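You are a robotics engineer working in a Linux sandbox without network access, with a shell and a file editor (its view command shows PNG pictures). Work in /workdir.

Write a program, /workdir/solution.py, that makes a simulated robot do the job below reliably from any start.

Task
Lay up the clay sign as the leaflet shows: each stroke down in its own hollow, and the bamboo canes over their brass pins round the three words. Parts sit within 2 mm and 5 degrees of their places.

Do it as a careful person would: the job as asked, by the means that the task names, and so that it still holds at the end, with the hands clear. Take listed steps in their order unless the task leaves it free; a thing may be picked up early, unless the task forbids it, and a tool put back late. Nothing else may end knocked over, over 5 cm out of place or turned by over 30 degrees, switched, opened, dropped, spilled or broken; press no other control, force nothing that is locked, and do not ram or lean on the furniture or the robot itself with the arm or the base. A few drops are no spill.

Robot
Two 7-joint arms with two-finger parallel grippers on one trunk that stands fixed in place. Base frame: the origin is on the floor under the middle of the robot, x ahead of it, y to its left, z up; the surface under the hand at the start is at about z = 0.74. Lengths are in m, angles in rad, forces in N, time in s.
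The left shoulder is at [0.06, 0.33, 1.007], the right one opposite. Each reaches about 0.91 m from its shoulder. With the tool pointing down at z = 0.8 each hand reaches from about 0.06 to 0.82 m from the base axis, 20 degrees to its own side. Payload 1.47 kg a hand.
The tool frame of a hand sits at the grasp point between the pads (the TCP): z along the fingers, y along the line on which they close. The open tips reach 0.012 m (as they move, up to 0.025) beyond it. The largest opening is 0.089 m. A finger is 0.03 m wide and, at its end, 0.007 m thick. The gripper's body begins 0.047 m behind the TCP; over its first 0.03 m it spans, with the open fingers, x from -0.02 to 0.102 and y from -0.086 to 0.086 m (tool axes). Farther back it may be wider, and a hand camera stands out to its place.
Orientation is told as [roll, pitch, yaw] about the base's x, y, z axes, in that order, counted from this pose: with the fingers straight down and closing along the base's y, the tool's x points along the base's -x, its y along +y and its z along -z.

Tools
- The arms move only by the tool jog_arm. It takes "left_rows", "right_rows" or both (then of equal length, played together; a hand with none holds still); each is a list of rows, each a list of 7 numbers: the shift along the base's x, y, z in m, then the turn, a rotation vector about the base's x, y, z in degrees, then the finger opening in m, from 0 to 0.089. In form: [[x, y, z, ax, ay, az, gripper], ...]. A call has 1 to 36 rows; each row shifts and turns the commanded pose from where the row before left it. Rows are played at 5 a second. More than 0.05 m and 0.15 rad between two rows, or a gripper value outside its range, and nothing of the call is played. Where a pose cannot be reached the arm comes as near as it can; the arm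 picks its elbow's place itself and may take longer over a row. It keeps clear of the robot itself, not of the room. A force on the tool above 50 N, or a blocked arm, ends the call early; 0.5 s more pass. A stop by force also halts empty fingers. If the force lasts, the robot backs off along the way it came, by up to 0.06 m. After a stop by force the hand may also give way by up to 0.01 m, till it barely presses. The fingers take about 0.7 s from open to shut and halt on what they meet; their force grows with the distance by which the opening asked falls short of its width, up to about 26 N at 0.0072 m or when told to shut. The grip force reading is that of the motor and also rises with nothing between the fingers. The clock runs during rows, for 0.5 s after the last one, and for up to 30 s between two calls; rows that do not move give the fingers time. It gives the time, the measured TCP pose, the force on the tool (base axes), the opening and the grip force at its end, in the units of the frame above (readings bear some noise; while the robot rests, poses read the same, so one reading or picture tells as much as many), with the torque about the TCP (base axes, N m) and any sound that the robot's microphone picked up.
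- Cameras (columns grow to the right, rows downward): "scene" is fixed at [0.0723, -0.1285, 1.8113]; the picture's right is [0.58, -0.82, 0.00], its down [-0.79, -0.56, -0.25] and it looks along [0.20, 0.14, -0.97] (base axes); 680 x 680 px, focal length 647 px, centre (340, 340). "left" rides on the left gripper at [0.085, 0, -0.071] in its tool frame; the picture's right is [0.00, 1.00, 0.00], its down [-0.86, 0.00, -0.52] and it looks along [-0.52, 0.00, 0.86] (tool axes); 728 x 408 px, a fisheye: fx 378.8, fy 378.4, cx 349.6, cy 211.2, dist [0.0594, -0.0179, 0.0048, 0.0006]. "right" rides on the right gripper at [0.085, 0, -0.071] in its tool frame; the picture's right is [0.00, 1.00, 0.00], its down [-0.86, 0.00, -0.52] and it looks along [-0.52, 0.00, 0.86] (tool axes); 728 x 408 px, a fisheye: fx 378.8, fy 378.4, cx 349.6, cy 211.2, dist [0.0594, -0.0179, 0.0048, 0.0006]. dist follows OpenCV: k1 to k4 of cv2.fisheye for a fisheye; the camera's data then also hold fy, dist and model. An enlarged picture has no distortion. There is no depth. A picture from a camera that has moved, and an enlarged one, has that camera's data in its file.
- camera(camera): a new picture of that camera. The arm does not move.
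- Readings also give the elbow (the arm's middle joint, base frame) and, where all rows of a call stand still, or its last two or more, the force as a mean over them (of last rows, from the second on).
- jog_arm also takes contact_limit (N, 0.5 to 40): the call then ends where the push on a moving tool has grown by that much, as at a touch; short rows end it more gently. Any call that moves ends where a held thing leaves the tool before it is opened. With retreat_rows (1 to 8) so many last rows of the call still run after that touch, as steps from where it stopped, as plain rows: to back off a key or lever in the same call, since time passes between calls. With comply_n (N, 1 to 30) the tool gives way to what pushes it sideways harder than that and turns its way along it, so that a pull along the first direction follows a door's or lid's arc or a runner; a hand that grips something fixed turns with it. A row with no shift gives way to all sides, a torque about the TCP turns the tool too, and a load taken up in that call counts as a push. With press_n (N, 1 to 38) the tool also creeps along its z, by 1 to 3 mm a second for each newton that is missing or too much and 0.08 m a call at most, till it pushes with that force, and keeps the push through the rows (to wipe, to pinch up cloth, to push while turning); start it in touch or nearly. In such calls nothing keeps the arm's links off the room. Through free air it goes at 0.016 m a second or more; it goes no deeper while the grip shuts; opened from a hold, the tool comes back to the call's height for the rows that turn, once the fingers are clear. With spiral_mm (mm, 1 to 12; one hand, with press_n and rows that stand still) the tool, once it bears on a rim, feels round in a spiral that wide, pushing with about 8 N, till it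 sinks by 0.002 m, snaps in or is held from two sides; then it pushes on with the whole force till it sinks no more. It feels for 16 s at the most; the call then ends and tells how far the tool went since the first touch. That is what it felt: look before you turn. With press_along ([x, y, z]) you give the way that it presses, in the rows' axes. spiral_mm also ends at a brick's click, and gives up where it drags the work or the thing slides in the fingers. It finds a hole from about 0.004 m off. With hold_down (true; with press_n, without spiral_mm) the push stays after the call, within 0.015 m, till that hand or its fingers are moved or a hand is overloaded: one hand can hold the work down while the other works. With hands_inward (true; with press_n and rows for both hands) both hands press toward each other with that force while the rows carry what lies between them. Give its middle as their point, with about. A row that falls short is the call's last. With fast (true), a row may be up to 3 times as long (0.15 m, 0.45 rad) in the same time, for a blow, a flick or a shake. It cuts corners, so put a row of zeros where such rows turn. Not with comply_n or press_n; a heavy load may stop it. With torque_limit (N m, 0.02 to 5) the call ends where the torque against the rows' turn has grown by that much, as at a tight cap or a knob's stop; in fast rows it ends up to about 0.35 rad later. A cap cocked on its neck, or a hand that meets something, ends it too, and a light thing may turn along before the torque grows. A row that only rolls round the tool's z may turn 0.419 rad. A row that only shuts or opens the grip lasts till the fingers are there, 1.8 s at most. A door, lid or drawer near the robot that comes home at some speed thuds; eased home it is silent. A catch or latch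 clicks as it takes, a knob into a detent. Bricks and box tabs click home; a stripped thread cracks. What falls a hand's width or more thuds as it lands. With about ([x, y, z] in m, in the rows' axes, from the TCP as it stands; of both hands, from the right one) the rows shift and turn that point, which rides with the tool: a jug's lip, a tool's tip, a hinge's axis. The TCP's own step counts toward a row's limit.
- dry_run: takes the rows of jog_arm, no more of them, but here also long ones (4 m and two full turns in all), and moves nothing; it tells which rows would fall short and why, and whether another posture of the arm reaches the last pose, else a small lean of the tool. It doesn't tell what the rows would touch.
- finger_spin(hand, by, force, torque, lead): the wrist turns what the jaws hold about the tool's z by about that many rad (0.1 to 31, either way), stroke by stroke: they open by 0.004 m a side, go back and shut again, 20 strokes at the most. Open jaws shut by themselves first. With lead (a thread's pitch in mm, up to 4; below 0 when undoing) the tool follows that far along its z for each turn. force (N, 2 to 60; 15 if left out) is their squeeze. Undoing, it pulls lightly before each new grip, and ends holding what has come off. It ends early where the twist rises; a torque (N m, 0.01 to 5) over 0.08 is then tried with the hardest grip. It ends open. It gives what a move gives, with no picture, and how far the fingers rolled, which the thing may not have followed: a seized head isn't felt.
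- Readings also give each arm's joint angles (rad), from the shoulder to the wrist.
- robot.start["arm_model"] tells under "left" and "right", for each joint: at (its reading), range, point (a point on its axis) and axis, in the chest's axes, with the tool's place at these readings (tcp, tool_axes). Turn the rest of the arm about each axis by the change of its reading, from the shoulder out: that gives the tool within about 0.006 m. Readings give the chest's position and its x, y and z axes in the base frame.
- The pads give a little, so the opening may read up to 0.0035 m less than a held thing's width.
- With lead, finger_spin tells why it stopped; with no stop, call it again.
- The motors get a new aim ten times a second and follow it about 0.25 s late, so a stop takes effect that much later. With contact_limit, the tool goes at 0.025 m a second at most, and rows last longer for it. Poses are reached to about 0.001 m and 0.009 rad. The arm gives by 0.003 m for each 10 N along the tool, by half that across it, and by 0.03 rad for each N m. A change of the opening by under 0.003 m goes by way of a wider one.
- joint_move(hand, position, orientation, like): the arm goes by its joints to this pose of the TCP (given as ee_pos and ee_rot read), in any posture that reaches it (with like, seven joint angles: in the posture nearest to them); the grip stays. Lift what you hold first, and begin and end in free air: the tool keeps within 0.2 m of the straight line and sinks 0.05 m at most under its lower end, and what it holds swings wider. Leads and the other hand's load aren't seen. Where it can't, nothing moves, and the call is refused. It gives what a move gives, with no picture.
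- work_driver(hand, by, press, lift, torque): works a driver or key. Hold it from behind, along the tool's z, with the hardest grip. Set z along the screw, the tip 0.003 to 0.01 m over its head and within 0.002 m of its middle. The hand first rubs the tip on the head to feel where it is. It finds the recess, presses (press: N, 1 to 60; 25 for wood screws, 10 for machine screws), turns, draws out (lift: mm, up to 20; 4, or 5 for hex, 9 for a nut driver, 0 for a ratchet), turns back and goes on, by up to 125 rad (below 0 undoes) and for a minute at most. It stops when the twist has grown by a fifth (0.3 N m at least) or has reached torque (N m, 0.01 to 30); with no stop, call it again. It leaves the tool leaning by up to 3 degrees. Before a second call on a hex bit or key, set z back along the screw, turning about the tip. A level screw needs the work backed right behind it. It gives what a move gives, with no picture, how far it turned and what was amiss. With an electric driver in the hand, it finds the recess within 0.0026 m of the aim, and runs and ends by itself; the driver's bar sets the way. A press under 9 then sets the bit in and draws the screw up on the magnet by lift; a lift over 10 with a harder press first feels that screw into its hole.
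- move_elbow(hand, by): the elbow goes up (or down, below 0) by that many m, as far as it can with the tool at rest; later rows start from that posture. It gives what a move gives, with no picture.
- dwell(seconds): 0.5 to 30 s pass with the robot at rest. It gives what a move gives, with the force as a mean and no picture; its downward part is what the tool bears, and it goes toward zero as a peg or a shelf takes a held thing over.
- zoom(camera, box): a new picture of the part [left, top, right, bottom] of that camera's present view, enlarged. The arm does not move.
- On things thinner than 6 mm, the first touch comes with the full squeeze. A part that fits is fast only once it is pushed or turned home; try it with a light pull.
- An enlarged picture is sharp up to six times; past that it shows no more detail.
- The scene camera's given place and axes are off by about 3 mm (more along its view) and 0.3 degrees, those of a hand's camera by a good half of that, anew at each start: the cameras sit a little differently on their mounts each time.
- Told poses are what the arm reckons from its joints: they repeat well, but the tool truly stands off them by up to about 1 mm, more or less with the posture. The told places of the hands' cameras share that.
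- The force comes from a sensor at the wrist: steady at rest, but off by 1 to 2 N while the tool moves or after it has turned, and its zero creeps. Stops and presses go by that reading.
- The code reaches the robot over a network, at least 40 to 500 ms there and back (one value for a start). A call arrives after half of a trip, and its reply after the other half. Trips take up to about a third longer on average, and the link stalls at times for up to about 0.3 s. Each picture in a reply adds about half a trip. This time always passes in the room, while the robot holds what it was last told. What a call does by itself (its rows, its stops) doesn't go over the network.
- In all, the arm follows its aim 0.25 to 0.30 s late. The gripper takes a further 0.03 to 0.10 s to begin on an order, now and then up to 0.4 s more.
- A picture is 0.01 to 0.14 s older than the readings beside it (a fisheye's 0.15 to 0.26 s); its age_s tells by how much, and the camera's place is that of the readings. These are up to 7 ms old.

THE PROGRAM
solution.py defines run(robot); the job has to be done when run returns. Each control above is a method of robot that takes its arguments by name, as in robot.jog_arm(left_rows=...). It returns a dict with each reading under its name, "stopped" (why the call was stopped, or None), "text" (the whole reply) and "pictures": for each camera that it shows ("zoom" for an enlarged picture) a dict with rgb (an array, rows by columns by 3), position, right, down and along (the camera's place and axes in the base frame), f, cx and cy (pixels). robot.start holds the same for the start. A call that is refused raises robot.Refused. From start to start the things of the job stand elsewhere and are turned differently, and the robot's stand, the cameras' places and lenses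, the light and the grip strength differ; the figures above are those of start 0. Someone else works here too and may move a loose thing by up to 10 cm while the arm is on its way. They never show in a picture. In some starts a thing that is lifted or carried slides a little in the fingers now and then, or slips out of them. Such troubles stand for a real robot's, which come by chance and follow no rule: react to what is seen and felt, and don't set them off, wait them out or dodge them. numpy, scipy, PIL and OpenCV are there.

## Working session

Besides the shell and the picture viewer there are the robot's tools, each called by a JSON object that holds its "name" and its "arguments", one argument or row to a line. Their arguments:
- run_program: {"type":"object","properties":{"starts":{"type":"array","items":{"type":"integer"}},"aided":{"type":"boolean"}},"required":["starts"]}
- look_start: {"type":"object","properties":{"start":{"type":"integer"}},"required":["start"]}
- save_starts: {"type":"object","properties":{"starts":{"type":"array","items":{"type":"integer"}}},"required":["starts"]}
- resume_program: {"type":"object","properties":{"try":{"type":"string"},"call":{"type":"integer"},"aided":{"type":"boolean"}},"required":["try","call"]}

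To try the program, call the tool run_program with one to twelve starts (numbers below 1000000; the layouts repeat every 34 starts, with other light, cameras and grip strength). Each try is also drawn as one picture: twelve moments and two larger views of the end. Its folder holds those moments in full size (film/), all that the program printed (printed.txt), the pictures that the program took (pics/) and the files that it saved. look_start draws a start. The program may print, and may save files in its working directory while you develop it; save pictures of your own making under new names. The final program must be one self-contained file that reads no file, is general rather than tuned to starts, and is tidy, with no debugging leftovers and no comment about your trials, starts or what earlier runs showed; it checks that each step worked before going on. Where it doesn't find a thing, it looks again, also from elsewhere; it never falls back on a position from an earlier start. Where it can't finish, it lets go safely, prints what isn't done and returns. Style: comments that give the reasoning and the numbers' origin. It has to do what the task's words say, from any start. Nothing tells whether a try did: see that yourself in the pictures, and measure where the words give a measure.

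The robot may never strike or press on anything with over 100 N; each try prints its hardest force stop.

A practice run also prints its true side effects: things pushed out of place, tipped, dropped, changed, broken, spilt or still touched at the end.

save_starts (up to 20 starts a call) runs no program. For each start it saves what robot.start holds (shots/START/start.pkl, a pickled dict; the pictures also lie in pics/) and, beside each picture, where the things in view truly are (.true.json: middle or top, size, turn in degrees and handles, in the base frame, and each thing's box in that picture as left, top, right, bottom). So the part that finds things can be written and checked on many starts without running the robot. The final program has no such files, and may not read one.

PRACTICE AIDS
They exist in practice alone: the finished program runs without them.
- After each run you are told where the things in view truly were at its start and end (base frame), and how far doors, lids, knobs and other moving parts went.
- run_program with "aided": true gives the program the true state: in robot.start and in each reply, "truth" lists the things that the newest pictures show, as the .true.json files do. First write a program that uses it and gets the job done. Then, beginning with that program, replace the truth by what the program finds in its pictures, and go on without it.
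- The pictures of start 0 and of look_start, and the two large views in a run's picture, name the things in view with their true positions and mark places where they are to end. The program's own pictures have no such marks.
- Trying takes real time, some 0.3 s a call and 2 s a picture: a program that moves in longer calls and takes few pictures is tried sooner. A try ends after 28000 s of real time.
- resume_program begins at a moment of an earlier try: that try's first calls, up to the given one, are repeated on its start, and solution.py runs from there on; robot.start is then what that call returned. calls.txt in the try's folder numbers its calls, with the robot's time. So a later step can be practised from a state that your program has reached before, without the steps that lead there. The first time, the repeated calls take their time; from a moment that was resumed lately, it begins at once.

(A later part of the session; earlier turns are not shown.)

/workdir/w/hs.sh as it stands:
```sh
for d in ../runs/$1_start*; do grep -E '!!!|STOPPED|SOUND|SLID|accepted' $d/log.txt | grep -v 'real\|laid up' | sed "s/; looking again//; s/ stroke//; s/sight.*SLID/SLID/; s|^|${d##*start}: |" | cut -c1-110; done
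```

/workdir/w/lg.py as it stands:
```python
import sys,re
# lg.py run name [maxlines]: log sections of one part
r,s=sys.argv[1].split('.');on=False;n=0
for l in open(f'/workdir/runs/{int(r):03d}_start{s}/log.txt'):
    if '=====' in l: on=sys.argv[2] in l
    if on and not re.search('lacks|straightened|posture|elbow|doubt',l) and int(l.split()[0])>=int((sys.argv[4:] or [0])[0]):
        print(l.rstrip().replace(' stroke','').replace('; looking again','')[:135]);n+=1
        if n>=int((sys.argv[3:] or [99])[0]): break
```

{"name": "run_program", "arguments": {
  "starts": [30600,30604,30606,30607,30612,30613,30614,30615,30616,30619,30623,30627]
}}

```text
start 30600: the program ran to its end; ended at 1096 s after 609 calls; force stops 0; side effects: none; picture: runs/022_start30600/film.png
truly, at the start (base frame, m): three-square sign middle [0.475, 0.11, 0.756], turned -90.0 degrees; long straight green stroke middle [0.321, 0.448, 0.753], turned -16.0 degrees; angled green stroke middle [0.594, 0.472, 0.75], turned -37.0 degrees; short straight green stroke middle [0.639, 0.384, 0.747], turned 139.0 degrees; hooked blue stroke middle [0.36, -0.166, 0.753], turned -94.0 degrees; angled blue stroke middle [0.426, 0.37, 0.753], turned 22.0 degrees; short blue stroke middle [0.468, -0.27, 0.753], turned 13.0 degrees; curved blue stroke middle [0.515, 0.42, 0.753], turned 108.0 degrees; drop red stroke middle [0.265, -0.252, 0.753], turned 124.0 degrees; short red stroke middle [0.395, 0.478, 0.753], turned 106.0 degrees; long curved red stroke middle [0.388, -0.241, 0.753], turned 41.0 degrees; curved red stroke middle [0.282, -0.309, 0.747], turned -112.0 degrees; short bamboo cane middle [0.36, 0.255, 0.753], turned -90.0 degrees; short bamboo cane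 middle [0.36, 0.11, 0.753], turned -90.0 degrees; short bamboo cane middle [0.36, -0.035, 0.753], turned -90.0 degrees; short bamboo cane middle [0.262, -0.166, 0.753], turned 130.0 degrees
truly, at the end (base frame, m): three-square sign middle [0.477, 0.109, 0.756], turned -90.0 degrees; long straight green stroke middle [0.486, 0.235, 0.76], turned -90.0 degrees; angled green stroke middle [0.465, 0.243, 0.76], turned -90.0 degrees; short straight green stroke middle [0.464, 0.2, 0.76], turned 90.0 degrees; hooked blue stroke middle [0.476, 0.114, 0.76], turned -90.0 degrees; angled blue stroke middle [0.475, 0.135, 0.76], turned -90.0 degrees; short blue stroke middle [0.5, 0.082, 0.76], turned -4.0 degrees; curved blue stroke middle [0.463, 0.081, 0.76], turned -91.0 degrees; drop red stroke middle [0.488, 0.013, 0.76], turned -90.0 degrees; short red stroke middle [0.497, -0.047, 0.761], turned -90.0 degrees; long curved red stroke middle [0.479, 0.001, 0.76], turned -90.0 degrees; curved red stroke middle [0.454, -0.042, 0.761], turned -90.0 degrees; short bamboo cane middle [0.477, 0.298, 0.76], turned 0.0 degrees; short bamboo cane middle [0.476, 0.172, 0.76], turned 0.0 degrees; short bamboo cane middle [0.477, 0.047, 0.76], turned 0.0 degrees; short bamboo cane middle [0.478, -0.079, 0.761], turned -180.0 degrees
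real 1404 cpu 192 pictures 191
The sign is laid up.

start 30604: the program ran to its end; ended at 694 s after 418 calls; force stops 0; side effects: none; picture: runs/022_start30604/film.png
truly, at the start (base frame, m): three-square sign middle [0.575, 0.11, 0.756], turned -90.0 degrees; long straight green stroke middle [0.379, 0.437, 0.753], turned 82.0 degrees; angled green stroke middle [0.481, 0.368, 0.753], turned 162.0 degrees; short straight green stroke middle [0.457, 0.259, 0.753], turned 153.0 degrees; hooked blue stroke middle [0.516, -0.215, 0.754], turned 170.0 degrees; angled blue stroke middle [0.383, 0.506, 0.753], turned 162.0 degrees; short blue stroke middle [0.582, -0.26, 0.754], turned -162.0 degrees; curved blue stroke middle [0.638, 0.424, 0.753], turned 131.0 degrees; drop red stroke middle [0.376, -0.258, 0.754], turned -56.0 degrees; short red stroke middle [0.49, 0.498, 0.753], turned -79.0 degrees; long curved red stroke middle [0.63, -0.169, 0.754], turned -125.0 degrees; curved red stroke middle [0.49, -0.323, 0.747], turned 83.0 degrees; short bamboo cane middle [0.316, 0.146, 0.746], turned -91.0 degrees; short bamboo cane middle [0.46, 0.11, 0.753], turned -90.0 degrees; short bamboo cane middle [0.317, -0.021, 0.746], turned -92.0 degrees; short bamboo cane middle [0.343, -0.156, 0.754], turned -113.0 degrees
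truly, at the end (base frame, m): three-square sign middle [0.576, 0.11, 0.756], turned -90.0 degrees; long straight green stroke middle [0.586, 0.236, 0.76], turned 90.0 degrees; angled green stroke middle [0.564, 0.243, 0.76], turned -89.0 degrees; short straight green stroke middle [0.564, 0.2, 0.76], turned 90.0 degrees; hooked blue stroke middle [0.576, 0.115, 0.76], turned -90.0 degrees; angled blue stroke middle [0.575, 0.135, 0.76], turned -90.0 degrees; short blue stroke middle [0.598, 0.084, 0.76], turned -90.0 degrees; curved blue stroke middle [0.563, 0.081, 0.76], turned -90.0 degrees; drop red stroke middle [0.587, 0.013, 0.76], turned -91.0 degrees; short red stroke middle [0.596, -0.047, 0.76], turned -89.0 degrees; long curved red stroke middle [0.578, 0.002, 0.76], turned -90.0 degrees; curved red stroke middle [0.554, -0.042, 0.76], turned -90.0 degrees; short bamboo cane middle [0.576, 0.173, 0.76], turned -180.0 degrees; short bamboo cane middle [0.576, 0.299, 0.76], turned 0.0 degrees; short bamboo cane middle [0.576, 0.047, 0.76], turned 180.0 degrees; short bamboo cane middle [0.576, -0.079, 0.76], turned -180.0 degrees
real 981 cpu 66 pictures 113
The sign is laid up.

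start 30606: the program ran to its end; ended at 600 s after 368 calls; force stops 0; side effects: none; picture: runs/022_start30606/film.png
truly, at the start (base frame, m): three-square sign middle [0.525, 0.11, 0.756], turned -90.0 degrees; long straight green stroke middle [0.443, 0.487, 0.753], turned 162.0 degrees; angled green stroke middle [0.467, 0.363, 0.753], turned 157.0 degrees; short straight green stroke middle [0.68, 0.428, 0.747], turned 52.0 degrees; hooked blue stroke middle [0.384, -0.155, 0.753], turned 165.0 degrees; angled blue stroke middle [0.31, 0.501, 0.753], turned 112.0 degrees; short blue stroke middle [0.501, -0.303, 0.747], turned -30.0 degrees; curved blue stroke middle [0.286, 0.342, 0.753], turned -171.0 degrees; drop red stroke middle [0.337, -0.263, 0.753], turned -106.0 degrees; short red stroke middle [0.305, 0.435, 0.753], turned -109.0 degrees; long curved red stroke middle [0.58, -0.169, 0.753], turned -125.0 degrees; curved red stroke middle [0.319, -0.138, 0.753], turned -106.0 degrees; short bamboo cane middle [0.41, 0.255, 0.753], turned -90.0 degrees; short bamboo cane middle [0.41, 0.11, 0.753], turned -90.0 degrees; short bamboo cane middle [0.411, -0.268, 0.753], turned -132.0 degrees; short bamboo cane middle [0.265, 0.071, 0.746], turned 95.0 degrees
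truly, at the end (base frame, m): three-square sign middle [0.527, 0.11, 0.756], turned -90.0 degrees; long straight green stroke middle [0.536, 0.236, 0.76], turned 90.0 degrees; angled green stroke middle [0.515, 0.243, 0.76], turned -90.0 degrees; short straight green stroke middle [0.515, 0.201, 0.76], turned 90.0 degrees; hooked blue stroke middle [0.526, 0.115, 0.76], turned -90.0 degrees; angled blue stroke middle [0.525, 0.136, 0.76], turned -90.0 degrees; short blue stroke middle [0.549, 0.083, 0.76], turned -90.0 degrees; curved blue stroke middle [0.513, 0.081, 0.76], turned -90.0 degrees; drop red stroke middle [0.537, 0.013, 0.76], turned -89.0 degrees; short red stroke middle [0.547, -0.047, 0.76], turned -89.0 degrees; long curved red stroke middle [0.529, 0.002, 0.76], turned -90.0 degrees; curved red stroke middle [0.504, -0.042, 0.76], turned -89.0 degrees; short bamboo cane middle [0.526, 0.299, 0.76], turned 1.0 degrees; short bamboo cane middle [0.527, 0.173, 0.76], turned 0.0 degrees; short bamboo cane middle [0.527, -0.079, 0.76], turned -180.0 degrees; short bamboo cane middle [0.527, 0.047, 0.76], turned -180.0 degrees
real 874 cpu 56 pictures 101
The sign is laid up.

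start 30607: the program ran to its end; ended at 587 s after 359 calls; force stops 0; side effects: none; picture: runs/022_start30607/film.png
truly, at the start (base frame, m): three-square sign middle [0.475, 0.11, 0.756], turned -90.0 degrees; long straight green stroke middle [0.463, 0.464, 0.753], turned 92.0 degrees; angled green stroke middle [0.395, 0.374, 0.753], turned -104.0 degrees; short straight green stroke middle [0.531, 0.363, 0.753], turned -114.0 degrees; hooked blue stroke middle [0.439, -0.306, 0.75], turned 81.0 degrees; angled blue stroke middle [0.559, 0.474, 0.753], turned 86.0 degrees; short blue stroke middle [0.476, -0.24, 0.753], turned 82.0 degrees; curved blue stroke middle [0.267, 0.452, 0.753], turned 103.0 degrees; drop red stroke middle [0.365, -0.067, 0.753], turned -84.0 degrees; short red stroke middle [0.463, 0.415, 0.753], turned 166.0 degrees; long curved red stroke middle [0.53, -0.169, 0.753], turned -125.0 degrees; curved red stroke middle [0.353, -0.319, 0.747], turned -144.0 degrees; short bamboo cane middle [0.36, 0.255, 0.753], turned -90.0 degrees; short bamboo cane middle [0.36, 0.11, 0.753], turned -90.0 degrees; short bamboo cane middle [0.349, -0.131, 0.753], turned -15.0 degrees; short bamboo cane middle [0.272, -0.247, 0.754], turned 49.0 degrees
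truly, at the end (base frame, m): three-square sign middle [0.475, 0.109, 0.756], turned -90.0 degrees; long straight green stroke middle [0.486, 0.235, 0.76], turned 90.0 degrees; angled green stroke middle [0.464, 0.243, 0.76], turned -90.0 degrees; short straight green stroke middle [0.463, 0.2, 0.76], turned 90.0 degrees; hooked blue stroke middle [0.474, 0.115, 0.76], turned -90.0 degrees; angled blue stroke middle [0.474, 0.135, 0.76], turned -90.0 degrees; short blue stroke middle [0.498, 0.083, 0.76], turned -89.0 degrees; curved blue stroke middle [0.461, 0.081, 0.76], turned -91.0 degrees; drop red stroke middle [0.485, 0.013, 0.76], turned -90.0 degrees; short red stroke middle [0.495, -0.047, 0.76], turned -89.0 degrees; long curved red stroke middle [0.477, 0.001, 0.76], turned -90.0 degrees; curved red stroke middle [0.452, -0.042, 0.76], turned -90.0 degrees; short bamboo cane middle [0.476, 0.299, 0.76], turned 0.0 degrees; short bamboo cane middle [0.476, 0.173, 0.76], turned 0.0 degrees; short bamboo cane middle [0.475, 0.047, 0.76], turned 0.0 degrees; short bamboo cane middle [0.474, -0.08, 0.76], turned -1.0 degrees
real 863 cpu 52 pictures 102
The sign is laid up.

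start 30612: the program ran to its end; ended at 679 s after 417 calls; force stops 0; side effects: none; picture: runs/022_start30612/film.png
truly, at the start (base frame, m): three-square sign middle [0.575, 0.11, 0.756], turned -90.0 degrees; long straight green stroke middle [0.793, 0.36, 0.747], turned 110.0 degrees; angled green stroke middle [0.521, 0.49, 0.753], turned -153.0 degrees; short straight green stroke middle [0.564, 0.417, 0.753], turned -128.0 degrees; hooked blue stroke middle [0.392, -0.147, 0.754], turned -174.0 degrees; angled blue stroke middle [0.401, 0.506, 0.754], turned -38.0 degrees; short blue stroke middle [0.572, -0.344, 0.747], turned 147.0 degrees; curved blue stroke middle [0.66, 0.371, 0.753], turned 101.0 degrees; drop red stroke middle [0.547, -0.274, 0.754], turned 108.0 degrees; short red stroke middle [0.507, 0.353, 0.753], turned 120.0 degrees; long curved red stroke middle [0.451, -0.266, 0.754], turned -176.0 degrees; curved red stroke middle [0.532, -0.204, 0.754], turned -64.0 degrees; short bamboo cane middle [0.46, 0.255, 0.753], turned -90.0 degrees; short bamboo cane middle [0.46, 0.11, 0.753], turned -90.0 degrees; short bamboo cane middle [0.46, -0.035, 0.753], turned -90.0 degrees; short bamboo cane middle [0.357, -0.205, 0.754], turned -90.0 degrees
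truly, at the end (base frame, m): three-square sign middle [0.576, 0.11, 0.756], turned -90.0 degrees; long straight green stroke middle [0.586, 0.236, 0.76], turned 90.0 degrees; angled green stroke middle [0.564, 0.243, 0.76], turned -90.0 degrees; short straight green stroke middle [0.563, 0.201, 0.76], turned -90.0 degrees; hooked blue stroke middle [0.575, 0.115, 0.76], turned -90.0 degrees; angled blue stroke middle [0.574, 0.136, 0.76], turned -90.0 degrees; short blue stroke middle [0.597, 0.084, 0.76], turned -90.0 degrees; curved blue stroke middle [0.561, 0.081, 0.76], turned -90.0 degrees; drop red stroke middle [0.586, 0.013, 0.761], turned -90.0 degrees; short red stroke middle [0.595, -0.046, 0.761], turned -90.0 degrees; long curved red stroke middle [0.578, 0.002, 0.761], turned -90.0 degrees; curved red stroke middle [0.553, -0.042, 0.761], turned -89.0 degrees; short bamboo cane middle [0.575, 0.299, 0.76], turned 0.0 degrees; short bamboo cane middle [0.576, 0.173, 0.76], turned 0.0 degrees; short bamboo cane middle [0.576, 0.047, 0.76], turned 0.0 degrees; short bamboo cane middle [0.576, -0.079, 0.761], turned 0.0 degrees
real 877 cpu 67 pictures 115
The sign is laid up.

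start 30613: the program ran to its end; ended at 773 s after 458 calls; force stops 0; side effects: none; picture: runs/022_start30613/film.png
truly, at the start (base frame, m): three-square sign middle [0.475, 0.16, 0.756], turned -90.0 degrees; long straight green stroke middle [0.38, 0.508, 0.753], turned 138.0 degrees; angled green stroke middle [0.487, 0.561, 0.751], turned -25.0 degrees; short straight green stroke middle [0.358, 0.338, 0.753], turned 62.0 degrees; hooked blue stroke middle [0.339, -0.24, 0.753], turned 150.0 degrees; angled blue stroke middle [0.463, 0.448, 0.753], turned 170.0 degrees; short blue stroke middle [0.491, -0.144, 0.753], turned -154.0 degrees; curved blue stroke middle [0.565, 0.501, 0.753], turned 136.0 degrees; drop red stroke middle [0.284, 0.082, 0.753], turned -173.0 degrees; short red stroke middle [0.253, 0.436, 0.753], turned -61.0 degrees; long curved red stroke middle [0.431, -0.229, 0.753], turned -103.0 degrees; curved red stroke middle [0.308, -0.073, 0.753], turned 27.0 degrees; short bamboo cane middle [0.357, 0.42, 0.753], turned -159.0 degrees; short bamboo cane middle [0.36, 0.16, 0.753], turned -90.0 degrees; short bamboo cane middle [0.36, 0.015, 0.753], turned -90.0 degrees; short bamboo cane middle [0.215, -0.158, 0.746], turned 89.0 degrees
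truly, at the end (base frame, m): three-square sign middle [0.476, 0.16, 0.756], turned -90.0 degrees; long straight green stroke middle [0.485, 0.287, 0.76], turned 90.0 degrees; angled green stroke middle [0.463, 0.294, 0.76], turned -90.0 degrees; short straight green stroke middle [0.463, 0.251, 0.76], turned 90.0 degrees; hooked blue stroke middle [0.476, 0.165, 0.76], turned -90.0 degrees; angled blue stroke middle [0.474, 0.186, 0.76], turned -90.0 degrees; short blue stroke middle [0.499, 0.134, 0.76], turned -90.0 degrees; curved blue stroke middle [0.462, 0.131, 0.76], turned -90.0 degrees; drop red stroke middle [0.486, 0.063, 0.76], turned -91.0 degrees; short red stroke middle [0.496, 0.003, 0.76], turned -90.0 degrees; long curved red stroke middle [0.478, 0.052, 0.76], turned -90.0 degrees; curved red stroke middle [0.454, 0.009, 0.76], turned -90.0 degrees; short bamboo cane middle [0.475, 0.35, 0.76], turned -180.0 degrees; short bamboo cane middle [0.476, 0.224, 0.76], turned 0.0 degrees; short bamboo cane middle [0.476, 0.097, 0.76], turned 0.0 degrees; short bamboo cane middle [0.477, -0.029, 0.76], turned 180.0 degrees
real 965 cpu 71 pictures 119
The sign is laid up.

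start 30614: the program ran to its end; ended at 894 s after 442 calls; force stops 0; side effects: none; picture: runs/022_start30614/film.png
truly, at the start (base frame, m): three-square sign middle [0.675, 0.01, 0.756], turned -90.0 degrees; long straight green stroke middle [0.68, 0.413, 0.752], turned -1.0 degrees; angled green stroke middle [0.458, 0.277, 0.753], turned -90.0 degrees; short straight green stroke middle [0.63, 0.315, 0.753], turned -138.0 degrees; hooked blue stroke middle [0.547, -0.249, 0.753], turned -14.0 degrees; angled blue stroke middle [0.573, 0.375, 0.753], turned 2.0 degrees; short blue stroke middle [0.496, -0.379, 0.753], turned 12.0 degrees; curved blue stroke middle [0.49, 0.404, 0.753], turned 36.0 degrees; drop red stroke middle [0.417, -0.141, 0.747], turned -119.0 degrees; short red stroke middle [0.787, 0.343, 0.751], turned 151.0 degrees; long curved red stroke middle [0.611, -0.393, 0.753], turned 106.0 degrees; curved red stroke middle [0.674, -0.261, 0.753], turned -69.0 degrees; short bamboo cane middle [0.547, 0.27, 0.753], turned -145.0 degrees; short bamboo cane middle [0.56, 0.01, 0.753], turned -90.0 degrees; short bamboo cane middle [0.56, -0.135, 0.753], turned -90.0 degrees; short bamboo cane middle [0.457, -0.305, 0.753], turned -90.0 degrees
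truly, at the end (base frame, m): three-square sign middle [0.678, 0.01, 0.756], turned -90.0 degrees; long straight green stroke middle [0.687, 0.136, 0.76], turned -90.0 degrees; angled green stroke middle [0.665, 0.143, 0.76], turned -89.0 degrees; short straight green stroke middle [0.665, 0.101, 0.76], turned -90.0 degrees; hooked blue stroke middle [0.677, 0.015, 0.76], turned -90.0 degrees; angled blue stroke middle [0.675, 0.036, 0.76], turned -90.0 degrees; short blue stroke middle [0.7, -0.015, 0.76], turned -90.0 degrees; curved blue stroke middle [0.664, -0.018, 0.76], turned -90.0 degrees; drop red stroke middle [0.689, -0.086, 0.76], turned -89.0 degrees; short red stroke middle [0.698, -0.146, 0.76], turned -90.0 degrees; long curved red stroke middle [0.68, -0.097, 0.76], turned -90.0 degrees; curved red stroke middle [0.655, -0.141, 0.76], turned -90.0 degrees; short bamboo cane middle [0.677, 0.199, 0.76], turned -180.0 degrees; short bamboo cane middle [0.677, 0.074, 0.76], turned 0.0 degrees; short bamboo cane middle [0.678, -0.053, 0.76], turned -180.0 degrees; short bamboo cane middle [0.679, -0.178, 0.76], turned 0.0 degrees
real 1036 cpu 64 pictures 118
The sign is laid up.

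start 30615: the program ran to its end; ended at 638 s after 374 calls; force stops 0; side effects: none; picture: runs/022_start30615/film.png
truly, at the start (base frame, m): three-square sign middle [0.475, 0.11, 0.756], turned -90.0 degrees; long straight green stroke middle [0.405, 0.42, 0.753], turned 170.0 degrees; angled green stroke middle [0.347, 0.364, 0.753], turned 105.0 degrees; short straight green stroke middle [0.473, 0.404, 0.753], turned 88.0 degrees; hooked blue stroke middle [0.391, -0.228, 0.753], turned -19.0 degrees; angled blue stroke middle [0.279, 0.487, 0.753], turned -141.0 degrees; short blue stroke middle [0.242, -0.105, 0.753], turned -79.0 degrees; curved blue stroke middle [0.614, 0.391, 0.747], turned 52.0 degrees; drop red stroke middle [0.273, -0.18, 0.753], turned -143.0 degrees; short red stroke middle [0.249, 0.355, 0.753], turned -143.0 degrees; long curved red stroke middle [0.459, -0.231, 0.753], turned 178.0 degrees; curved red stroke middle [0.423, -0.131, 0.753], turned 57.0 degrees; short bamboo cane middle [0.36, 0.255, 0.753], turned -90.0 degrees; short bamboo cane middle [0.36, 0.11, 0.753], turned -90.0 degrees; short bamboo cane middle [0.36, -0.035, 0.753], turned -90.0 degrees; short bamboo cane middle [0.264, -0.287, 0.753], turned -139.0 degrees
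truly, at the end (base frame, m): three-square sign middle [0.478, 0.111, 0.756], turned -90.0 degrees; long straight green stroke middle [0.487, 0.237, 0.76], turned -90.0 degrees; angled green stroke middle [0.465, 0.243, 0.76], turned -90.0 degrees; short straight green stroke middle [0.465, 0.202, 0.76], turned 90.0 degrees; hooked blue stroke middle [0.477, 0.116, 0.76], turned -90.0 degrees; angled blue stroke middle [0.476, 0.136, 0.76], turned -90.0 degrees; short blue stroke middle [0.5, 0.084, 0.76], turned -90.0 degrees; curved blue stroke middle [0.463, 0.082, 0.76], turned -91.0 degrees; drop red stroke middle [0.488, 0.014, 0.76], turned -91.0 degrees; short red stroke middle [0.498, -0.045, 0.76], turned -90.0 degrees; long curved red stroke middle [0.48, 0.002, 0.76], turned -89.0 degrees; curved red stroke middle [0.455, -0.041, 0.76], turned -89.0 degrees; short bamboo cane middle [0.477, 0.299, 0.76], turned 0.0 degrees; short bamboo cane middle [0.478, 0.174, 0.76], turned -180.0 degrees; short bamboo cane middle [0.478, 0.048, 0.76], turned 0.0 degrees; short bamboo cane middle [0.478, -0.078, 0.76], turned -180.0 degrees
real 855 cpu 54 pictures 104
The sign is laid up.

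start 30616: the program ran to its end; ended at 873 s after 480 calls; force stops 0; side effects: none; picture: runs/022_start30616/film.png
truly, at the start (base frame, m): three-square sign middle [0.525, 0.21, 0.756], turned -90.0 degrees; long straight green stroke middle [0.466, 0.542, 0.753], turned -107.0 degrees; angled green stroke middle [0.419, 0.476, 0.753], turned 41.0 degrees; short straight green stroke middle [0.278, 0.356, 0.751], turned 156.0 degrees; hooked blue stroke middle [0.315, -0.092, 0.753], turned -143.0 degrees; angled blue stroke middle [0.278, 0.467, 0.751], turned 4.0 degrees; short blue stroke middle [0.485, -0.169, 0.753], turned 144.0 degrees; curved blue stroke middle [0.614, 0.548, 0.753], turned 170.0 degrees; drop red stroke middle [0.46, -0.084, 0.753], turned -10.0 degrees; short red stroke middle [0.527, 0.54, 0.753], turned 93.0 degrees; long curved red stroke middle [0.58, -0.069, 0.753], turned -125.0 degrees; curved red stroke middle [0.49, -0.242, 0.747], turned -149.0 degrees; short bamboo cane middle [0.41, 0.355, 0.753], turned -90.0 degrees; short bamboo cane middle [0.29, 0.176, 0.753], turned -88.0 degrees; short bamboo cane middle [0.41, 0.065, 0.753], turned -90.0 degrees; short bamboo cane middle [0.338, -0.2, 0.752], turned 56.0 degrees
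truly, at the end (base frame, m): three-square sign middle [0.525, 0.21, 0.756], turned -90.0 degrees; long straight green stroke middle [0.535, 0.336, 0.76], turned -90.0 degrees; angled green stroke middle [0.513, 0.342, 0.76], turned -90.0 degrees; short straight green stroke middle [0.513, 0.301, 0.76], turned -90.0 degrees; hooked blue stroke middle [0.524, 0.214, 0.76], turned -90.0 degrees; angled blue stroke middle [0.523, 0.235, 0.76], turned -90.0 degrees; short blue stroke middle [0.548, 0.184, 0.76], turned -90.0 degrees; curved blue stroke middle [0.511, 0.181, 0.76], turned -89.0 degrees; drop red stroke middle [0.535, 0.112, 0.76], turned -89.0 degrees; short red stroke middle [0.544, 0.053, 0.76], turned -91.0 degrees; long curved red stroke middle [0.527, 0.102, 0.76], turned -90.0 degrees; curved red stroke middle [0.502, 0.058, 0.76], turned -90.0 degrees; short bamboo cane middle [0.526, 0.399, 0.76], turned 0.0 degrees; short bamboo cane middle [0.525, 0.147, 0.76], turned 180.0 degrees; short bamboo cane middle [0.526, 0.273, 0.76], turned 0.0 degrees; short bamboo cane middle [0.526, 0.021, 0.76], turned 0.0 degrees
real 1068 cpu 81 pictures 127
The sign is laid up.

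start 30619: the program ran to its end; ended at 724 s after 417 calls; force stops 0; side effects: none; picture: runs/022_start30619/film.png
truly, at the start (base frame, m): three-square sign middle [0.475, 0.11, 0.756], turned -90.0 degrees; long straight green stroke middle [0.551, 0.5, 0.753], turned -102.0 degrees; angled green stroke middle [0.628, 0.416, 0.747], turned 35.0 degrees; short straight green stroke middle [0.478, 0.399, 0.753], turned -93.0 degrees; hooked blue stroke middle [0.459, -0.272, 0.754], turned -20.0 degrees; angled blue stroke middle [0.264, 0.467, 0.753], turned 82.0 degrees; short blue stroke middle [0.301, -0.123, 0.754], turned 160.0 degrees; curved blue stroke middle [0.412, 0.491, 0.753], turned -80.0 degrees; drop red stroke middle [0.236, -0.277, 0.754], turned 174.0 degrees; short red stroke middle [0.416, 0.371, 0.753], turned 161.0 degrees; long curved red stroke middle [0.53, -0.169, 0.754], turned -125.0 degrees; curved red stroke middle [0.356, 0.019, 0.754], turned 100.0 degrees; short bamboo cane middle [0.36, 0.255, 0.753], turned -90.0 degrees; short bamboo cane middle [0.36, 0.11, 0.754], turned -90.0 degrees; short bamboo cane middle [0.356, -0.128, 0.754], turned -88.0 degrees; short bamboo cane middle [0.294, -0.208, 0.754], turned -90.0 degrees
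truly, at the end (base frame, m): three-square sign middle [0.476, 0.108, 0.756], turned -90.0 degrees; long straight green stroke middle [0.486, 0.234, 0.76], turned -90.0 degrees; angled green stroke middle [0.464, 0.241, 0.76], turned -90.0 degrees; short straight green stroke middle [0.463, 0.199, 0.76], turned -90.0 degrees; hooked blue stroke middle [0.475, 0.113, 0.76], turned -90.0 degrees; angled blue stroke middle [0.474, 0.134, 0.76], turned -90.0 degrees; short blue stroke middle [0.498, 0.082, 0.761], turned -90.0 degrees; curved blue stroke middle [0.462, 0.079, 0.761], turned -89.0 degrees; drop red stroke middle [0.486, 0.01, 0.761], turned -89.0 degrees; short red stroke middle [0.496, -0.049, 0.761], turned -90.0 degrees; long curved red stroke middle [0.478, 0.0, 0.761], turned -90.0 degrees; curved red stroke middle [0.453, -0.043, 0.761], turned -89.0 degrees; short bamboo cane middle [0.476, 0.296, 0.76], turned 0.0 degrees; short bamboo cane middle [0.476, 0.171, 0.76], turned 0.0 degrees; short bamboo cane middle [0.476, 0.045, 0.761], turned 0.0 degrees; short bamboo cane middle [0.476, -0.081, 0.761], turned 0.0 degrees
real 1122 cpu 58 pictures 112
The sign is laid up.

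start 30623: the program ran to its end; ended at 665 s after 377 calls; force stops 0; side effects: none; picture: runs/022_start30623/film.png
truly, at the start (base frame, m): three-square sign middle [0.575, 0.11, 0.756], turned -90.0 degrees; long straight green stroke middle [0.494, 0.475, 0.753], turned 20.0 degrees; angled green stroke middle [0.569, 0.366, 0.753], turned -60.0 degrees; short straight green stroke middle [0.652, 0.394, 0.753], turned -31.0 degrees; hooked blue stroke middle [0.486, -0.285, 0.753], turned 112.0 degrees; angled blue stroke middle [0.454, 0.397, 0.753], turned 43.0 degrees; short blue stroke middle [0.489, -0.221, 0.753], turned 149.0 degrees; curved blue stroke middle [0.81, 0.423, 0.747], turned -66.0 degrees; drop red stroke middle [0.604, -0.238, 0.753], turned 107.0 degrees; short red stroke middle [0.391, 0.41, 0.753], turned 104.0 degrees; long curved red stroke middle [0.63, -0.169, 0.753], turned -125.0 degrees; curved red stroke middle [0.572, -0.31, 0.747], turned 96.0 degrees; short bamboo cane middle [0.46, 0.255, 0.753], turned -90.0 degrees; short bamboo cane middle [0.46, 0.11, 0.753], turned -90.0 degrees; short bamboo cane middle [0.46, -0.035, 0.753], turned -90.0 degrees; short bamboo cane middle [0.336, -0.176, 0.753], turned 88.0 degrees
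truly, at the end (base frame, m): three-square sign middle [0.574, 0.108, 0.756], turned -90.0 degrees; long straight green stroke middle [0.585, 0.235, 0.76], turned -90.0 degrees; angled green stroke middle [0.563, 0.242, 0.76], turned -90.0 degrees; short straight green stroke middle [0.562, 0.199, 0.76], turned -90.0 degrees; hooked blue stroke middle [0.573, 0.113, 0.76], turned -90.0 degrees; angled blue stroke middle [0.572, 0.134, 0.76], turned -90.0 degrees; short blue stroke middle [0.597, 0.083, 0.76], turned -90.0 degrees; curved blue stroke middle [0.56, 0.08, 0.76], turned -90.0 degrees; drop red stroke middle [0.585, 0.011, 0.76], turned -90.0 degrees; short red stroke middle [0.593, -0.048, 0.76], turned -90.0 degrees; long curved red stroke middle [0.576, 0.001, 0.76], turned -90.0 degrees; curved red stroke middle [0.551, -0.043, 0.76], turned -91.0 degrees; short bamboo cane middle [0.575, 0.298, 0.76], turned 0.0 degrees; short bamboo cane middle [0.575, 0.172, 0.76], turned 0.0 degrees; short bamboo cane middle [0.574, 0.046, 0.76], turned 0.0 degrees; short bamboo cane middle [0.574, -0.081, 0.76], turned 180.0 degrees
real 1012 cpu 52 pictures 104
The sign is laid up.

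start 30627: the program ran to its end; ended at 795 s after 502 calls; force stops 0; side effects: none; picture: runs/022_start30627/film.png
truly, at the start (base frame, m): three-square sign middle [0.675, 0.11, 0.756], turned -90.0 degrees; long straight green stroke middle [0.769, 0.502, 0.753], turned 174.0 degrees; angled green stroke middle [0.555, 0.394, 0.753], turned -5.0 degrees; short straight green stroke middle [0.633, 0.476, 0.753], turned -62.0 degrees; hooked blue stroke middle [0.56, -0.166, 0.753], turned -94.0 degrees; angled blue stroke middle [0.67, 0.359, 0.753], turned -46.0 degrees; short blue stroke middle [0.52, -0.234, 0.753], turned 174.0 degrees; curved blue stroke middle [0.717, 0.509, 0.753], turned -4.0 degrees; drop red stroke middle [0.541, -0.283, 0.753], turned 24.0 degrees; short red stroke middle [0.466, 0.416, 0.753], turned -156.0 degrees; long curved red stroke middle [0.626, -0.245, 0.753], turned 89.0 degrees; curved red stroke middle [0.654, -0.179, 0.753], turned -121.0 degrees; short bamboo cane middle [0.439, 0.322, 0.753], turned 92.0 degrees; short bamboo cane middle [0.56, 0.11, 0.753], turned -90.0 degrees; short bamboo cane middle [0.56, -0.035, 0.753], turned -90.0 degrees; short bamboo cane middle [0.457, -0.205, 0.753], turned -90.0 degrees
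truly, at the end (base frame, m): three-square sign middle [0.675, 0.111, 0.756], turned -90.0 degrees; long straight green stroke middle [0.685, 0.237, 0.76], turned 91.0 degrees; angled green stroke middle [0.664, 0.244, 0.76], turned -90.0 degrees; short straight green stroke middle [0.663, 0.202, 0.76], turned -90.0 degrees; hooked blue stroke middle [0.674, 0.116, 0.76], turned -90.0 degrees; angled blue stroke middle [0.673, 0.137, 0.76], turned -90.0 degrees; short blue stroke middle [0.698, 0.085, 0.76], turned -90.0 degrees; curved blue stroke middle [0.661, 0.083, 0.76], turned -91.0 degrees; drop red stroke middle [0.685, 0.013, 0.761], turned -90.0 degrees; short red stroke middle [0.694, -0.046, 0.761], turned -91.0 degrees; long curved red stroke middle [0.677, 0.002, 0.761], turned -90.0 degrees; curved red stroke middle [0.652, -0.041, 0.761], turned -90.0 degrees; short bamboo cane middle [0.675, -0.078, 0.761], turned -180.0 degrees; short bamboo cane middle [0.676, 0.3, 0.76], turned 180.0 degrees; short bamboo cane middle [0.676, 0.174, 0.76], turned 0.0 degrees; short bamboo cane middle [0.675, 0.048, 0.761], turned 0.0 degrees
real 1001 cpu 69 pictures 131
The sign is laid up.
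```

```bash
cd /workdir/w; export OMP_NUM_THREADS=1 OPENBLAS_NUM_THREADS=1; cp -r src src_v7; sh hs.sh 022 | cut -c1-150; python lg.py 22.30600 'short blue' 60 | cut -c1-150
```

```text
30600: 73 SLID moved [-0.3 -0.2 2 0 2 -0.9]  #36
30600: 691 !!! short blue: something is in the fingers' way
30600: 730 !!! short blue: something is in the fingers' way
30600: 766 !!! short blue: something is in the fingers' way
30600: 805 !!! short blue: something is in the fingers' way
30600: 840 !!! short blue: something is in the fingers' way
30600: 882 !!! short blue: something is in the fingers' way
30600: 941 !!! short blue: it has moved in the fingers
30600: 1036 SLID moved [3 0.2 0.5 0 2.1 0.2]  #177
30600: 1046 !!! short blue: it doesn't seem to lie right
30604: 382 !!! drop red: it isn't where it was
30612: 207 !!! hooked blue: it slipped out of the fingers
30612: 388 !!! short red: it isn't where it was
30612: 600 !!! long cane: it slipped out of the fingers
30613: 115 !!! long green: the fingers missed it
30613: 346 SLID moved [-0.6 0.6 0.9 0 1 -5.2]  #67
30613: 365 SLID moved [-0.2 0.7 0.4 0 0.9 -3.8]  #70
30614: 526 !!! drop red: it isn't where it was
30616: 364 SLID moved [-0.8 1.1 1.1 0 0 4.5]  #62
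30616: 638 !!! short cane: something is in the fingers' way
30616: 671 !!! short cane: something is in the fingers' way
30616: 703 !!! short cane: something is in the fingers' way
30616: 759 !!! short cane: it isn't where it was
30627: 380 !!! curved red: it isn't where it was
260 ===== short blue try 0
271 inspect 0.82 free 5.5/0.7 flat 5.9 by 12  [472.1 -266.9 753 0 0 13.3]  #66
271 plan right w12.3 c1.04 spin307 [5.4 4.2 23.2 0 0 49.4]
278 closed 12.7 of 12.3 [0.3 0.1 -0.4 -0.2 0 0.4]
290 sight s0.97/277 p0.90/94 3.8 2.9 moved [0.9 0 0 0 0 -1.7]  #67
295 tap  short -0.8 [-0.3 0.5 0.8 0.1 0.2 0]
300 in place? short blue p0.89/72 gap 1.1 #68
653 ===== short blue try 0
664 inspect 0.76 ROLLED 15.7 free 8.1/0.5 flat 7.5 by 6  [493.8 78.9 764.1 -90 -49.4 -56.3]  #116
664 plan left w14.0 c0.42 spin26 [22.1 -7.8 0 90 0 49.4]
681 inspect 0.91 free 2.5/3.6 flat 2.8 by 2  [494.5 77.6 763.4 -90 -49.4 -56.4]  #119
681 plan left w14.0 c0.42 TIGHT spin26 [22.1 -7.8 0 90 0 49.4]
691 !!! short blue: something is in the fingers' way
695 found short blue [491.6 77.8 760.7 104.5 37.7 129.8]  #122
695 ===== short blue try 1
709 inspect 0.86 ROLLED 10.4 free 4.5/1.3 flat 10.8 by 4  [494.4 77.4 763.8 -91.8 -49.9 -55.2]  #124
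709 plan left w14.0 c0.42 spin28 [22.1 -7.8 0 90 0 49.4]
719 inspect 0.94 free 2.9/1.1 flat 3.0 by 1  [494.7 77.7 764.1 -90 -49.4 -56.4]  #127
719 plan left w14.0 c0.42 TIGHT spin26 [22.1 -7.8 0 90 0 49.4]
730 !!! short blue: something is in the fingers' way
734 found short blue [492.1 77.2 760.6 103 37.4 129.2]  #130
734 ===== short blue try 2
746 inspect 0.89 ROLLED 10.4 free 3.4/2.3 flat 8.5 by 4  [494.6 77.4 763.9 -93.6 -49.5 -54.4]  #132
746 plan left w14.0 c0.42 spin30 [22.1 -7.8 0 90 0 49.4]
756 inspect 0.95 free 2.4/1.0 flat 2.6 by 0  [494.7 77.7 764 -90 -49.4 -56.4]  #135
756 plan left w14.0 c0.42 TIGHT spin26 [22.1 -7.8 0 90 0 49.4]
766 !!! short blue: something is in the fingers' way
771 found short blue [491.8 77.3 761.1 103.9 35.3 129.1]  #138
771 ===== short blue try 3
782 inspect 0.91 ROLLED 9.3 free 3.5/1.1 flat 3.4 by 4  [494.8 77.5 763.5 -90 -49.4 -56.4]  #140
782 plan left w14.0 c0.42 spin26 [22.1 -7.8 0 90 0 49.4]
794 inspect 0.92 free 2.7/1.0 flat 3.1 by 0  [494.8 77.3 763.5 -90 -49.4 -56.3]  #143
794 plan left w14.0 c0.42 TIGHT spin26 [22.1 -7.8 0 90 0 49.4]
805 !!! short blue: something is in the fingers' way
809 found short blue [492.8 77.4 760.1 102.6 36.8 129]  #146
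809 ===== short blue try 4
820 inspect 0.89 ROLLED 7.4 free 3.3/1.1 flat 3.3 by 4  [494.9 77 763.3 -90 -49.4 -56.4]  #148
820 plan left w14.0 c0.42 TIGHT spin26 [22.1 -7.8 0 90 0 49.4]
830 inspect 0.92 free 3.2/0.3 flat 2.9 by 1  [495 77.4 763.6 -90 -49.4 -56.6]  #151
830 plan left w14.0 c0.42 TIGHT spin26 [22.1 -7.8 0 90 0 49.4]
840 !!! short blue: something is in the fingers' way
845 found short blue [492.5 77.3 760.6 102 36 128.1]  #154
845 ===== short blue try 5
858 inspect 0.87 ROLLED 7.6 free 4.3/1.8 flat 4.7 by 4  [495.3 77.5 764 -90 -49.4 -56.4]  #156
858 plan left w14.0 c0.42 spin206 [22.1 -7.8 0 -90 0 -130.6]
872 inspect 0.82 free 5.0/0.3 flat 5.5 by 1  [494.8 78.7 763.7 -90 -49.4 -56.2]  #159
872 plan left w14.0 c0.42 spin206 [22.1 -7.8 0 -90 0 -130.6]
882 !!! short blue: something is in the fingers' way
889 found short blue [493.3 77 759.5 103.2 37.9 129.4]  #162
889 ===== short blue try 6
900 inspect 0.72 free 9.7/29.5 flat 25.5 by 5  [494 79.5 763.3 94.3 63.9 126.9]  #164
900 plan right w14.0 c2.51 spin305 [-28.7 6.8 0 -90 0 34.6]
915 inspect 0.95 free 1.9/32.1 flat 8.0 by 2  [494.3 80.3 761.2 91.1 66.6 124.6]  #167
915 plan right w14.0 c2.51 spin308 [-28.7 6.8 0 -90 0 34.6]
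924 closed 14.0 of 14.0 [0.4 0.8 0.2 0.2 0 -0.3]
925 meeting [420 0 814.4 48 5.8 156.3] [11.4 9.5 23.2 0 0 -145.4] 150.99473634522073 29.382037541772444
940 inspect 0.42 free 20.6/48.8 flat 0.0 by 1  [419.6 1 813.6 48.6 -5 163]  #170
941 !!! short blue: it has moved in the fingers
941 set down at [348 112 749.2 90 34.6 171.8]
955 ===== short blue try 7
```

```bash
cd /workdir/w; export OMP_NUM_THREADS=1 OPENBLAS_NUM_THREADS=1; python vk.py 4 420 22.30600:66,67,68,116,119; ls -la m.png; python lg.py 22.30600 'short blue' 80
```

```text
-rw-r--r-- 1 agent agent 1631623 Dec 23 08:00 m.png
260 ===== short blue try 0
271 inspect 0.82 free 5.5/0.7 flat 5.9 by 12  [472.1 -266.9 753 0 0 13.3]  #66
271 plan right w12.3 c1.04 spin307 [5.4 4.2 23.2 0 0 49.4]
278 closed 12.7 of 12.3 [0.3 0.1 -0.4 -0.2 0 0.4]
290 sight s0.97/277 p0.90/94 3.8 2.9 moved [0.9 0 0 0 0 -1.7]  #67
295 tap  short -0.8 [-0.3 0.5 0.8 0.1 0.2 0]
300 in place? short blue p0.89/72 gap 1.1 #68
653 ===== short blue try 0
664 inspect 0.76 ROLLED 15.7 free 8.1/0.5 flat 7.5 by 6  [493.8 78.9 764.1 -90 -49.4 -56.3]  #116
664 plan left w14.0 c0.42 spin26 [22.1 -7.8 0 90 0 49.4]
681 inspect 0.91 free 2.5/3.6 flat 2.8 by 2  [494.5 77.6 763.4 -90 -49.4 -56.4]  #119
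681 plan left w14.0 c0.42 TIGHT spin26 [22.1 -7.8 0 90 0 49.4]
691 !!! short blue: something is in the fingers' way
695 found short blue [491.6 77.8 760.7 104.5 37.7 129.8]  #122
695 ===== short blue try 1
709 inspect 0.86 ROLLED 10.4 free 4.5/1.3 flat 10.8 by 4  [494.4 77.4 763.8 -91.8 -49.9 -55.2]  #124
709 plan left w14.0 c0.42 spin28 [22.1 -7.8 0 90 0 49.4]
719 inspect 0.94 free 2.9/1.1 flat 3.0 by 1  [494.7 77.7 764.1 -90 -49.4 -56.4]  #127
719 plan left w14.0 c0.42 TIGHT spin26 [22.1 -7.8 0 90 0 49.4]
730 !!! short blue: something is in the fingers' way
734 found short blue [492.1 77.2 760.6 103 37.4 129.2]  #130
734 ===== short blue try 2
746 inspect 0.89 ROLLED 10.4 free 3.4/2.3 flat 8.5 by 4  [494.6 77.4 763.9 -93.6 -49.5 -54.4]  #132
746 plan left w14.0 c0.42 spin30 [22.1 -7.8 0 90 0 49.4]
756 inspect 0.95 free 2.4/1.0 flat 2.6 by 0  [494.7 77.7 764 -90 -49.4 -56.4]  #135
756 plan left w14.0 c0.42 TIGHT spin26 [22.1 -7.8 0 90 0 49.4]
766 !!! short blue: something is in the fingers' way
771 found short blue [491.8 77.3 761.1 103.9 35.3 129.1]  #138
771 ===== short blue try 3
782 inspect 0.91 ROLLED 9.3 free 3.5/1.1 flat 3.4 by 4  [494.8 77.5 763.5 -90 -49.4 -56.4]  #140
782 plan left w14.0 c0.42 spin26 [22.1 -7.8 0 90 0 49.4]
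794 inspect 0.92 free 2.7/1.0 flat 3.1 by 0  [494.8 77.3 763.5 -90 -49.4 -56.3]  #143
794 plan left w14.0 c0.42 TIGHT spin26 [22.1 -7.8 0 90 0 49.4]
805 !!! short blue: something is in the fingers' way
809 found short blue [492.8 77.4 760.1 102.6 36.8 129]  #146
809 ===== short blue try 4
820 inspect 0.89 ROLLED 7.4 free 3.3/1.1 flat 3.3 by 4  [494.9 77 763.3 -90 -49.4 -56.4]  #148
820 plan left w14.0 c0.42 TIGHT spin26 [22.1 -7.8 0 90 0 49.4]
830 inspect 0.92 free 3.2/0.3 flat 2.9 by 1  [495 77.4 763.6 -90 -49.4 -56.6]  #151
830 plan left w14.0 c0.42 TIGHT spin26 [22.1 -7.8 0 90 0 49.4]
840 !!! short blue: something is in the fingers' way
845 found short blue [492.5 77.3 760.6 102 36 128.1]  #154
845 ===== short blue try 5
858 inspect 0.87 ROLLED 7.6 free 4.3/1.8 flat 4.7 by 4  [495.3 77.5 764 -90 -49.4 -56.4]  #156
858 plan left w14.0 c0.42 spin206 [22.1 -7.8 0 -90 0 -130.6]
872 inspect 0.82 free 5.0/0.3 flat 5.5 by 1  [494.8 78.7 763.7 -90 -49.4 -56.2]  #159
872 plan left w14.0 c0.42 spin206 [22.1 -7.8 0 -90 0 -130.6]
882 !!! short blue: something is in the fingers' way
889 found short blue [493.3 77 759.5 103.2 37.9 129.4]  #162
889 ===== short blue try 6
900 inspect 0.72 free 9.7/29.5 flat 25.5 by 5  [494 79.5 763.3 94.3 63.9 126.9]  #164
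900 plan right w14.0 c2.51 spin305 [-28.7 6.8 0 -90 0 34.6]
915 inspect 0.95 free 1.9/32.1 flat 8.0 by 2  [494.3 80.3 761.2 91.1 66.6 124.6]  #167
915 plan right w14.0 c2.51 spin308 [-28.7 6.8 0 -90 0 34.6]
924 closed 14.0 of 14.0 [0.4 0.8 0.2 0.2 0 -0.3]
925 meeting [420 0 814.4 48 5.8 156.3] [11.4 9.5 23.2 0 0 -145.4] 150.99473634522073 29.382037541772444
940 inspect 0.42 free 20.6/48.8 flat 0.0 by 1  [419.6 1 813.6 48.6 -5 163]  #170
941 !!! short blue: it has moved in the fingers
941 set down at [348 112 749.2 90 34.6 171.8]
955 ===== short blue try 7
962 inspect 0.82 ROLLED 17.2 free 6.2/1.1 flat 6.3 by 6  [349.2 111.9 750.9 -90 -49.4 -8]  #172
962 plan right w14.0 c2.00 spin247 [5.1 -27.7 0 -90 0 -130.6]
973 closed 14.0 of 14.0 [0.3 0.4 -0.6 -0.1 0 -0.2]
974 meeting [420 0 832.9 -57.4 0.8 -32.5] [12 11.9 23.2 0 0 -130.6] 171.04500139647274 189.10582576063445
985 inspect 0.91 free 2.9/54.8 flat 0.0 by 1  [420.1 0.4 833.7 -57.3 1.2 -33.4]  #174
991 closed 12.7 of 12.3 [-0.1 -0.5 -0.5 0.2 -0.2 0]
996 set down at [348 112 751.5 0 0 -32.8]
1010 ===== short blue try 7
1025 inspect 0.81 free 5.7/4.0 flat 7.1 by 1  [347.5 110.5 751.6 0 0 -31.9]  #176
1025 plan right w12.3 c0.95 spin234 [3.1 3.7 23.2 0 0 -145.4]
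1032 closed 12.7 of 12.3 [0.4 -0.2 -0.1 0.1 0 0]
1036 sight s0.97/168 p0.93/29 31.0 2.2 SLID moved [3 0.2 0.5 0 2.1 0.2]  #177
1041 tap  short 2.3 [-0.2 -0.2 -2.3 0 0 -0.2]
1046 in place? short blue p0.79/38 gap 4.4 #178
1046 !!! short blue: it doesn't seem to lie right
1046 ===== short blue try 8
1052 inspect 0.80 free 5.8/12.0 flat 17.1 by 3  [500.8 81.8 763.2 9.4 -7.5 -90.8]  #180
1052 plan right w12.3 c1.04 spin279 [5.4 4.2 23.2 0 0 -130.6]
1057 inspect 0.81 free 5.8/12.0 flat 18.7 by 0  [500.6 81.6 762.9 7.1 -9.7 -90.9]  #183
1057 plan right w12.3 c1.09 spin292 [6.4 6 23.2 0 0 -145.4]
```

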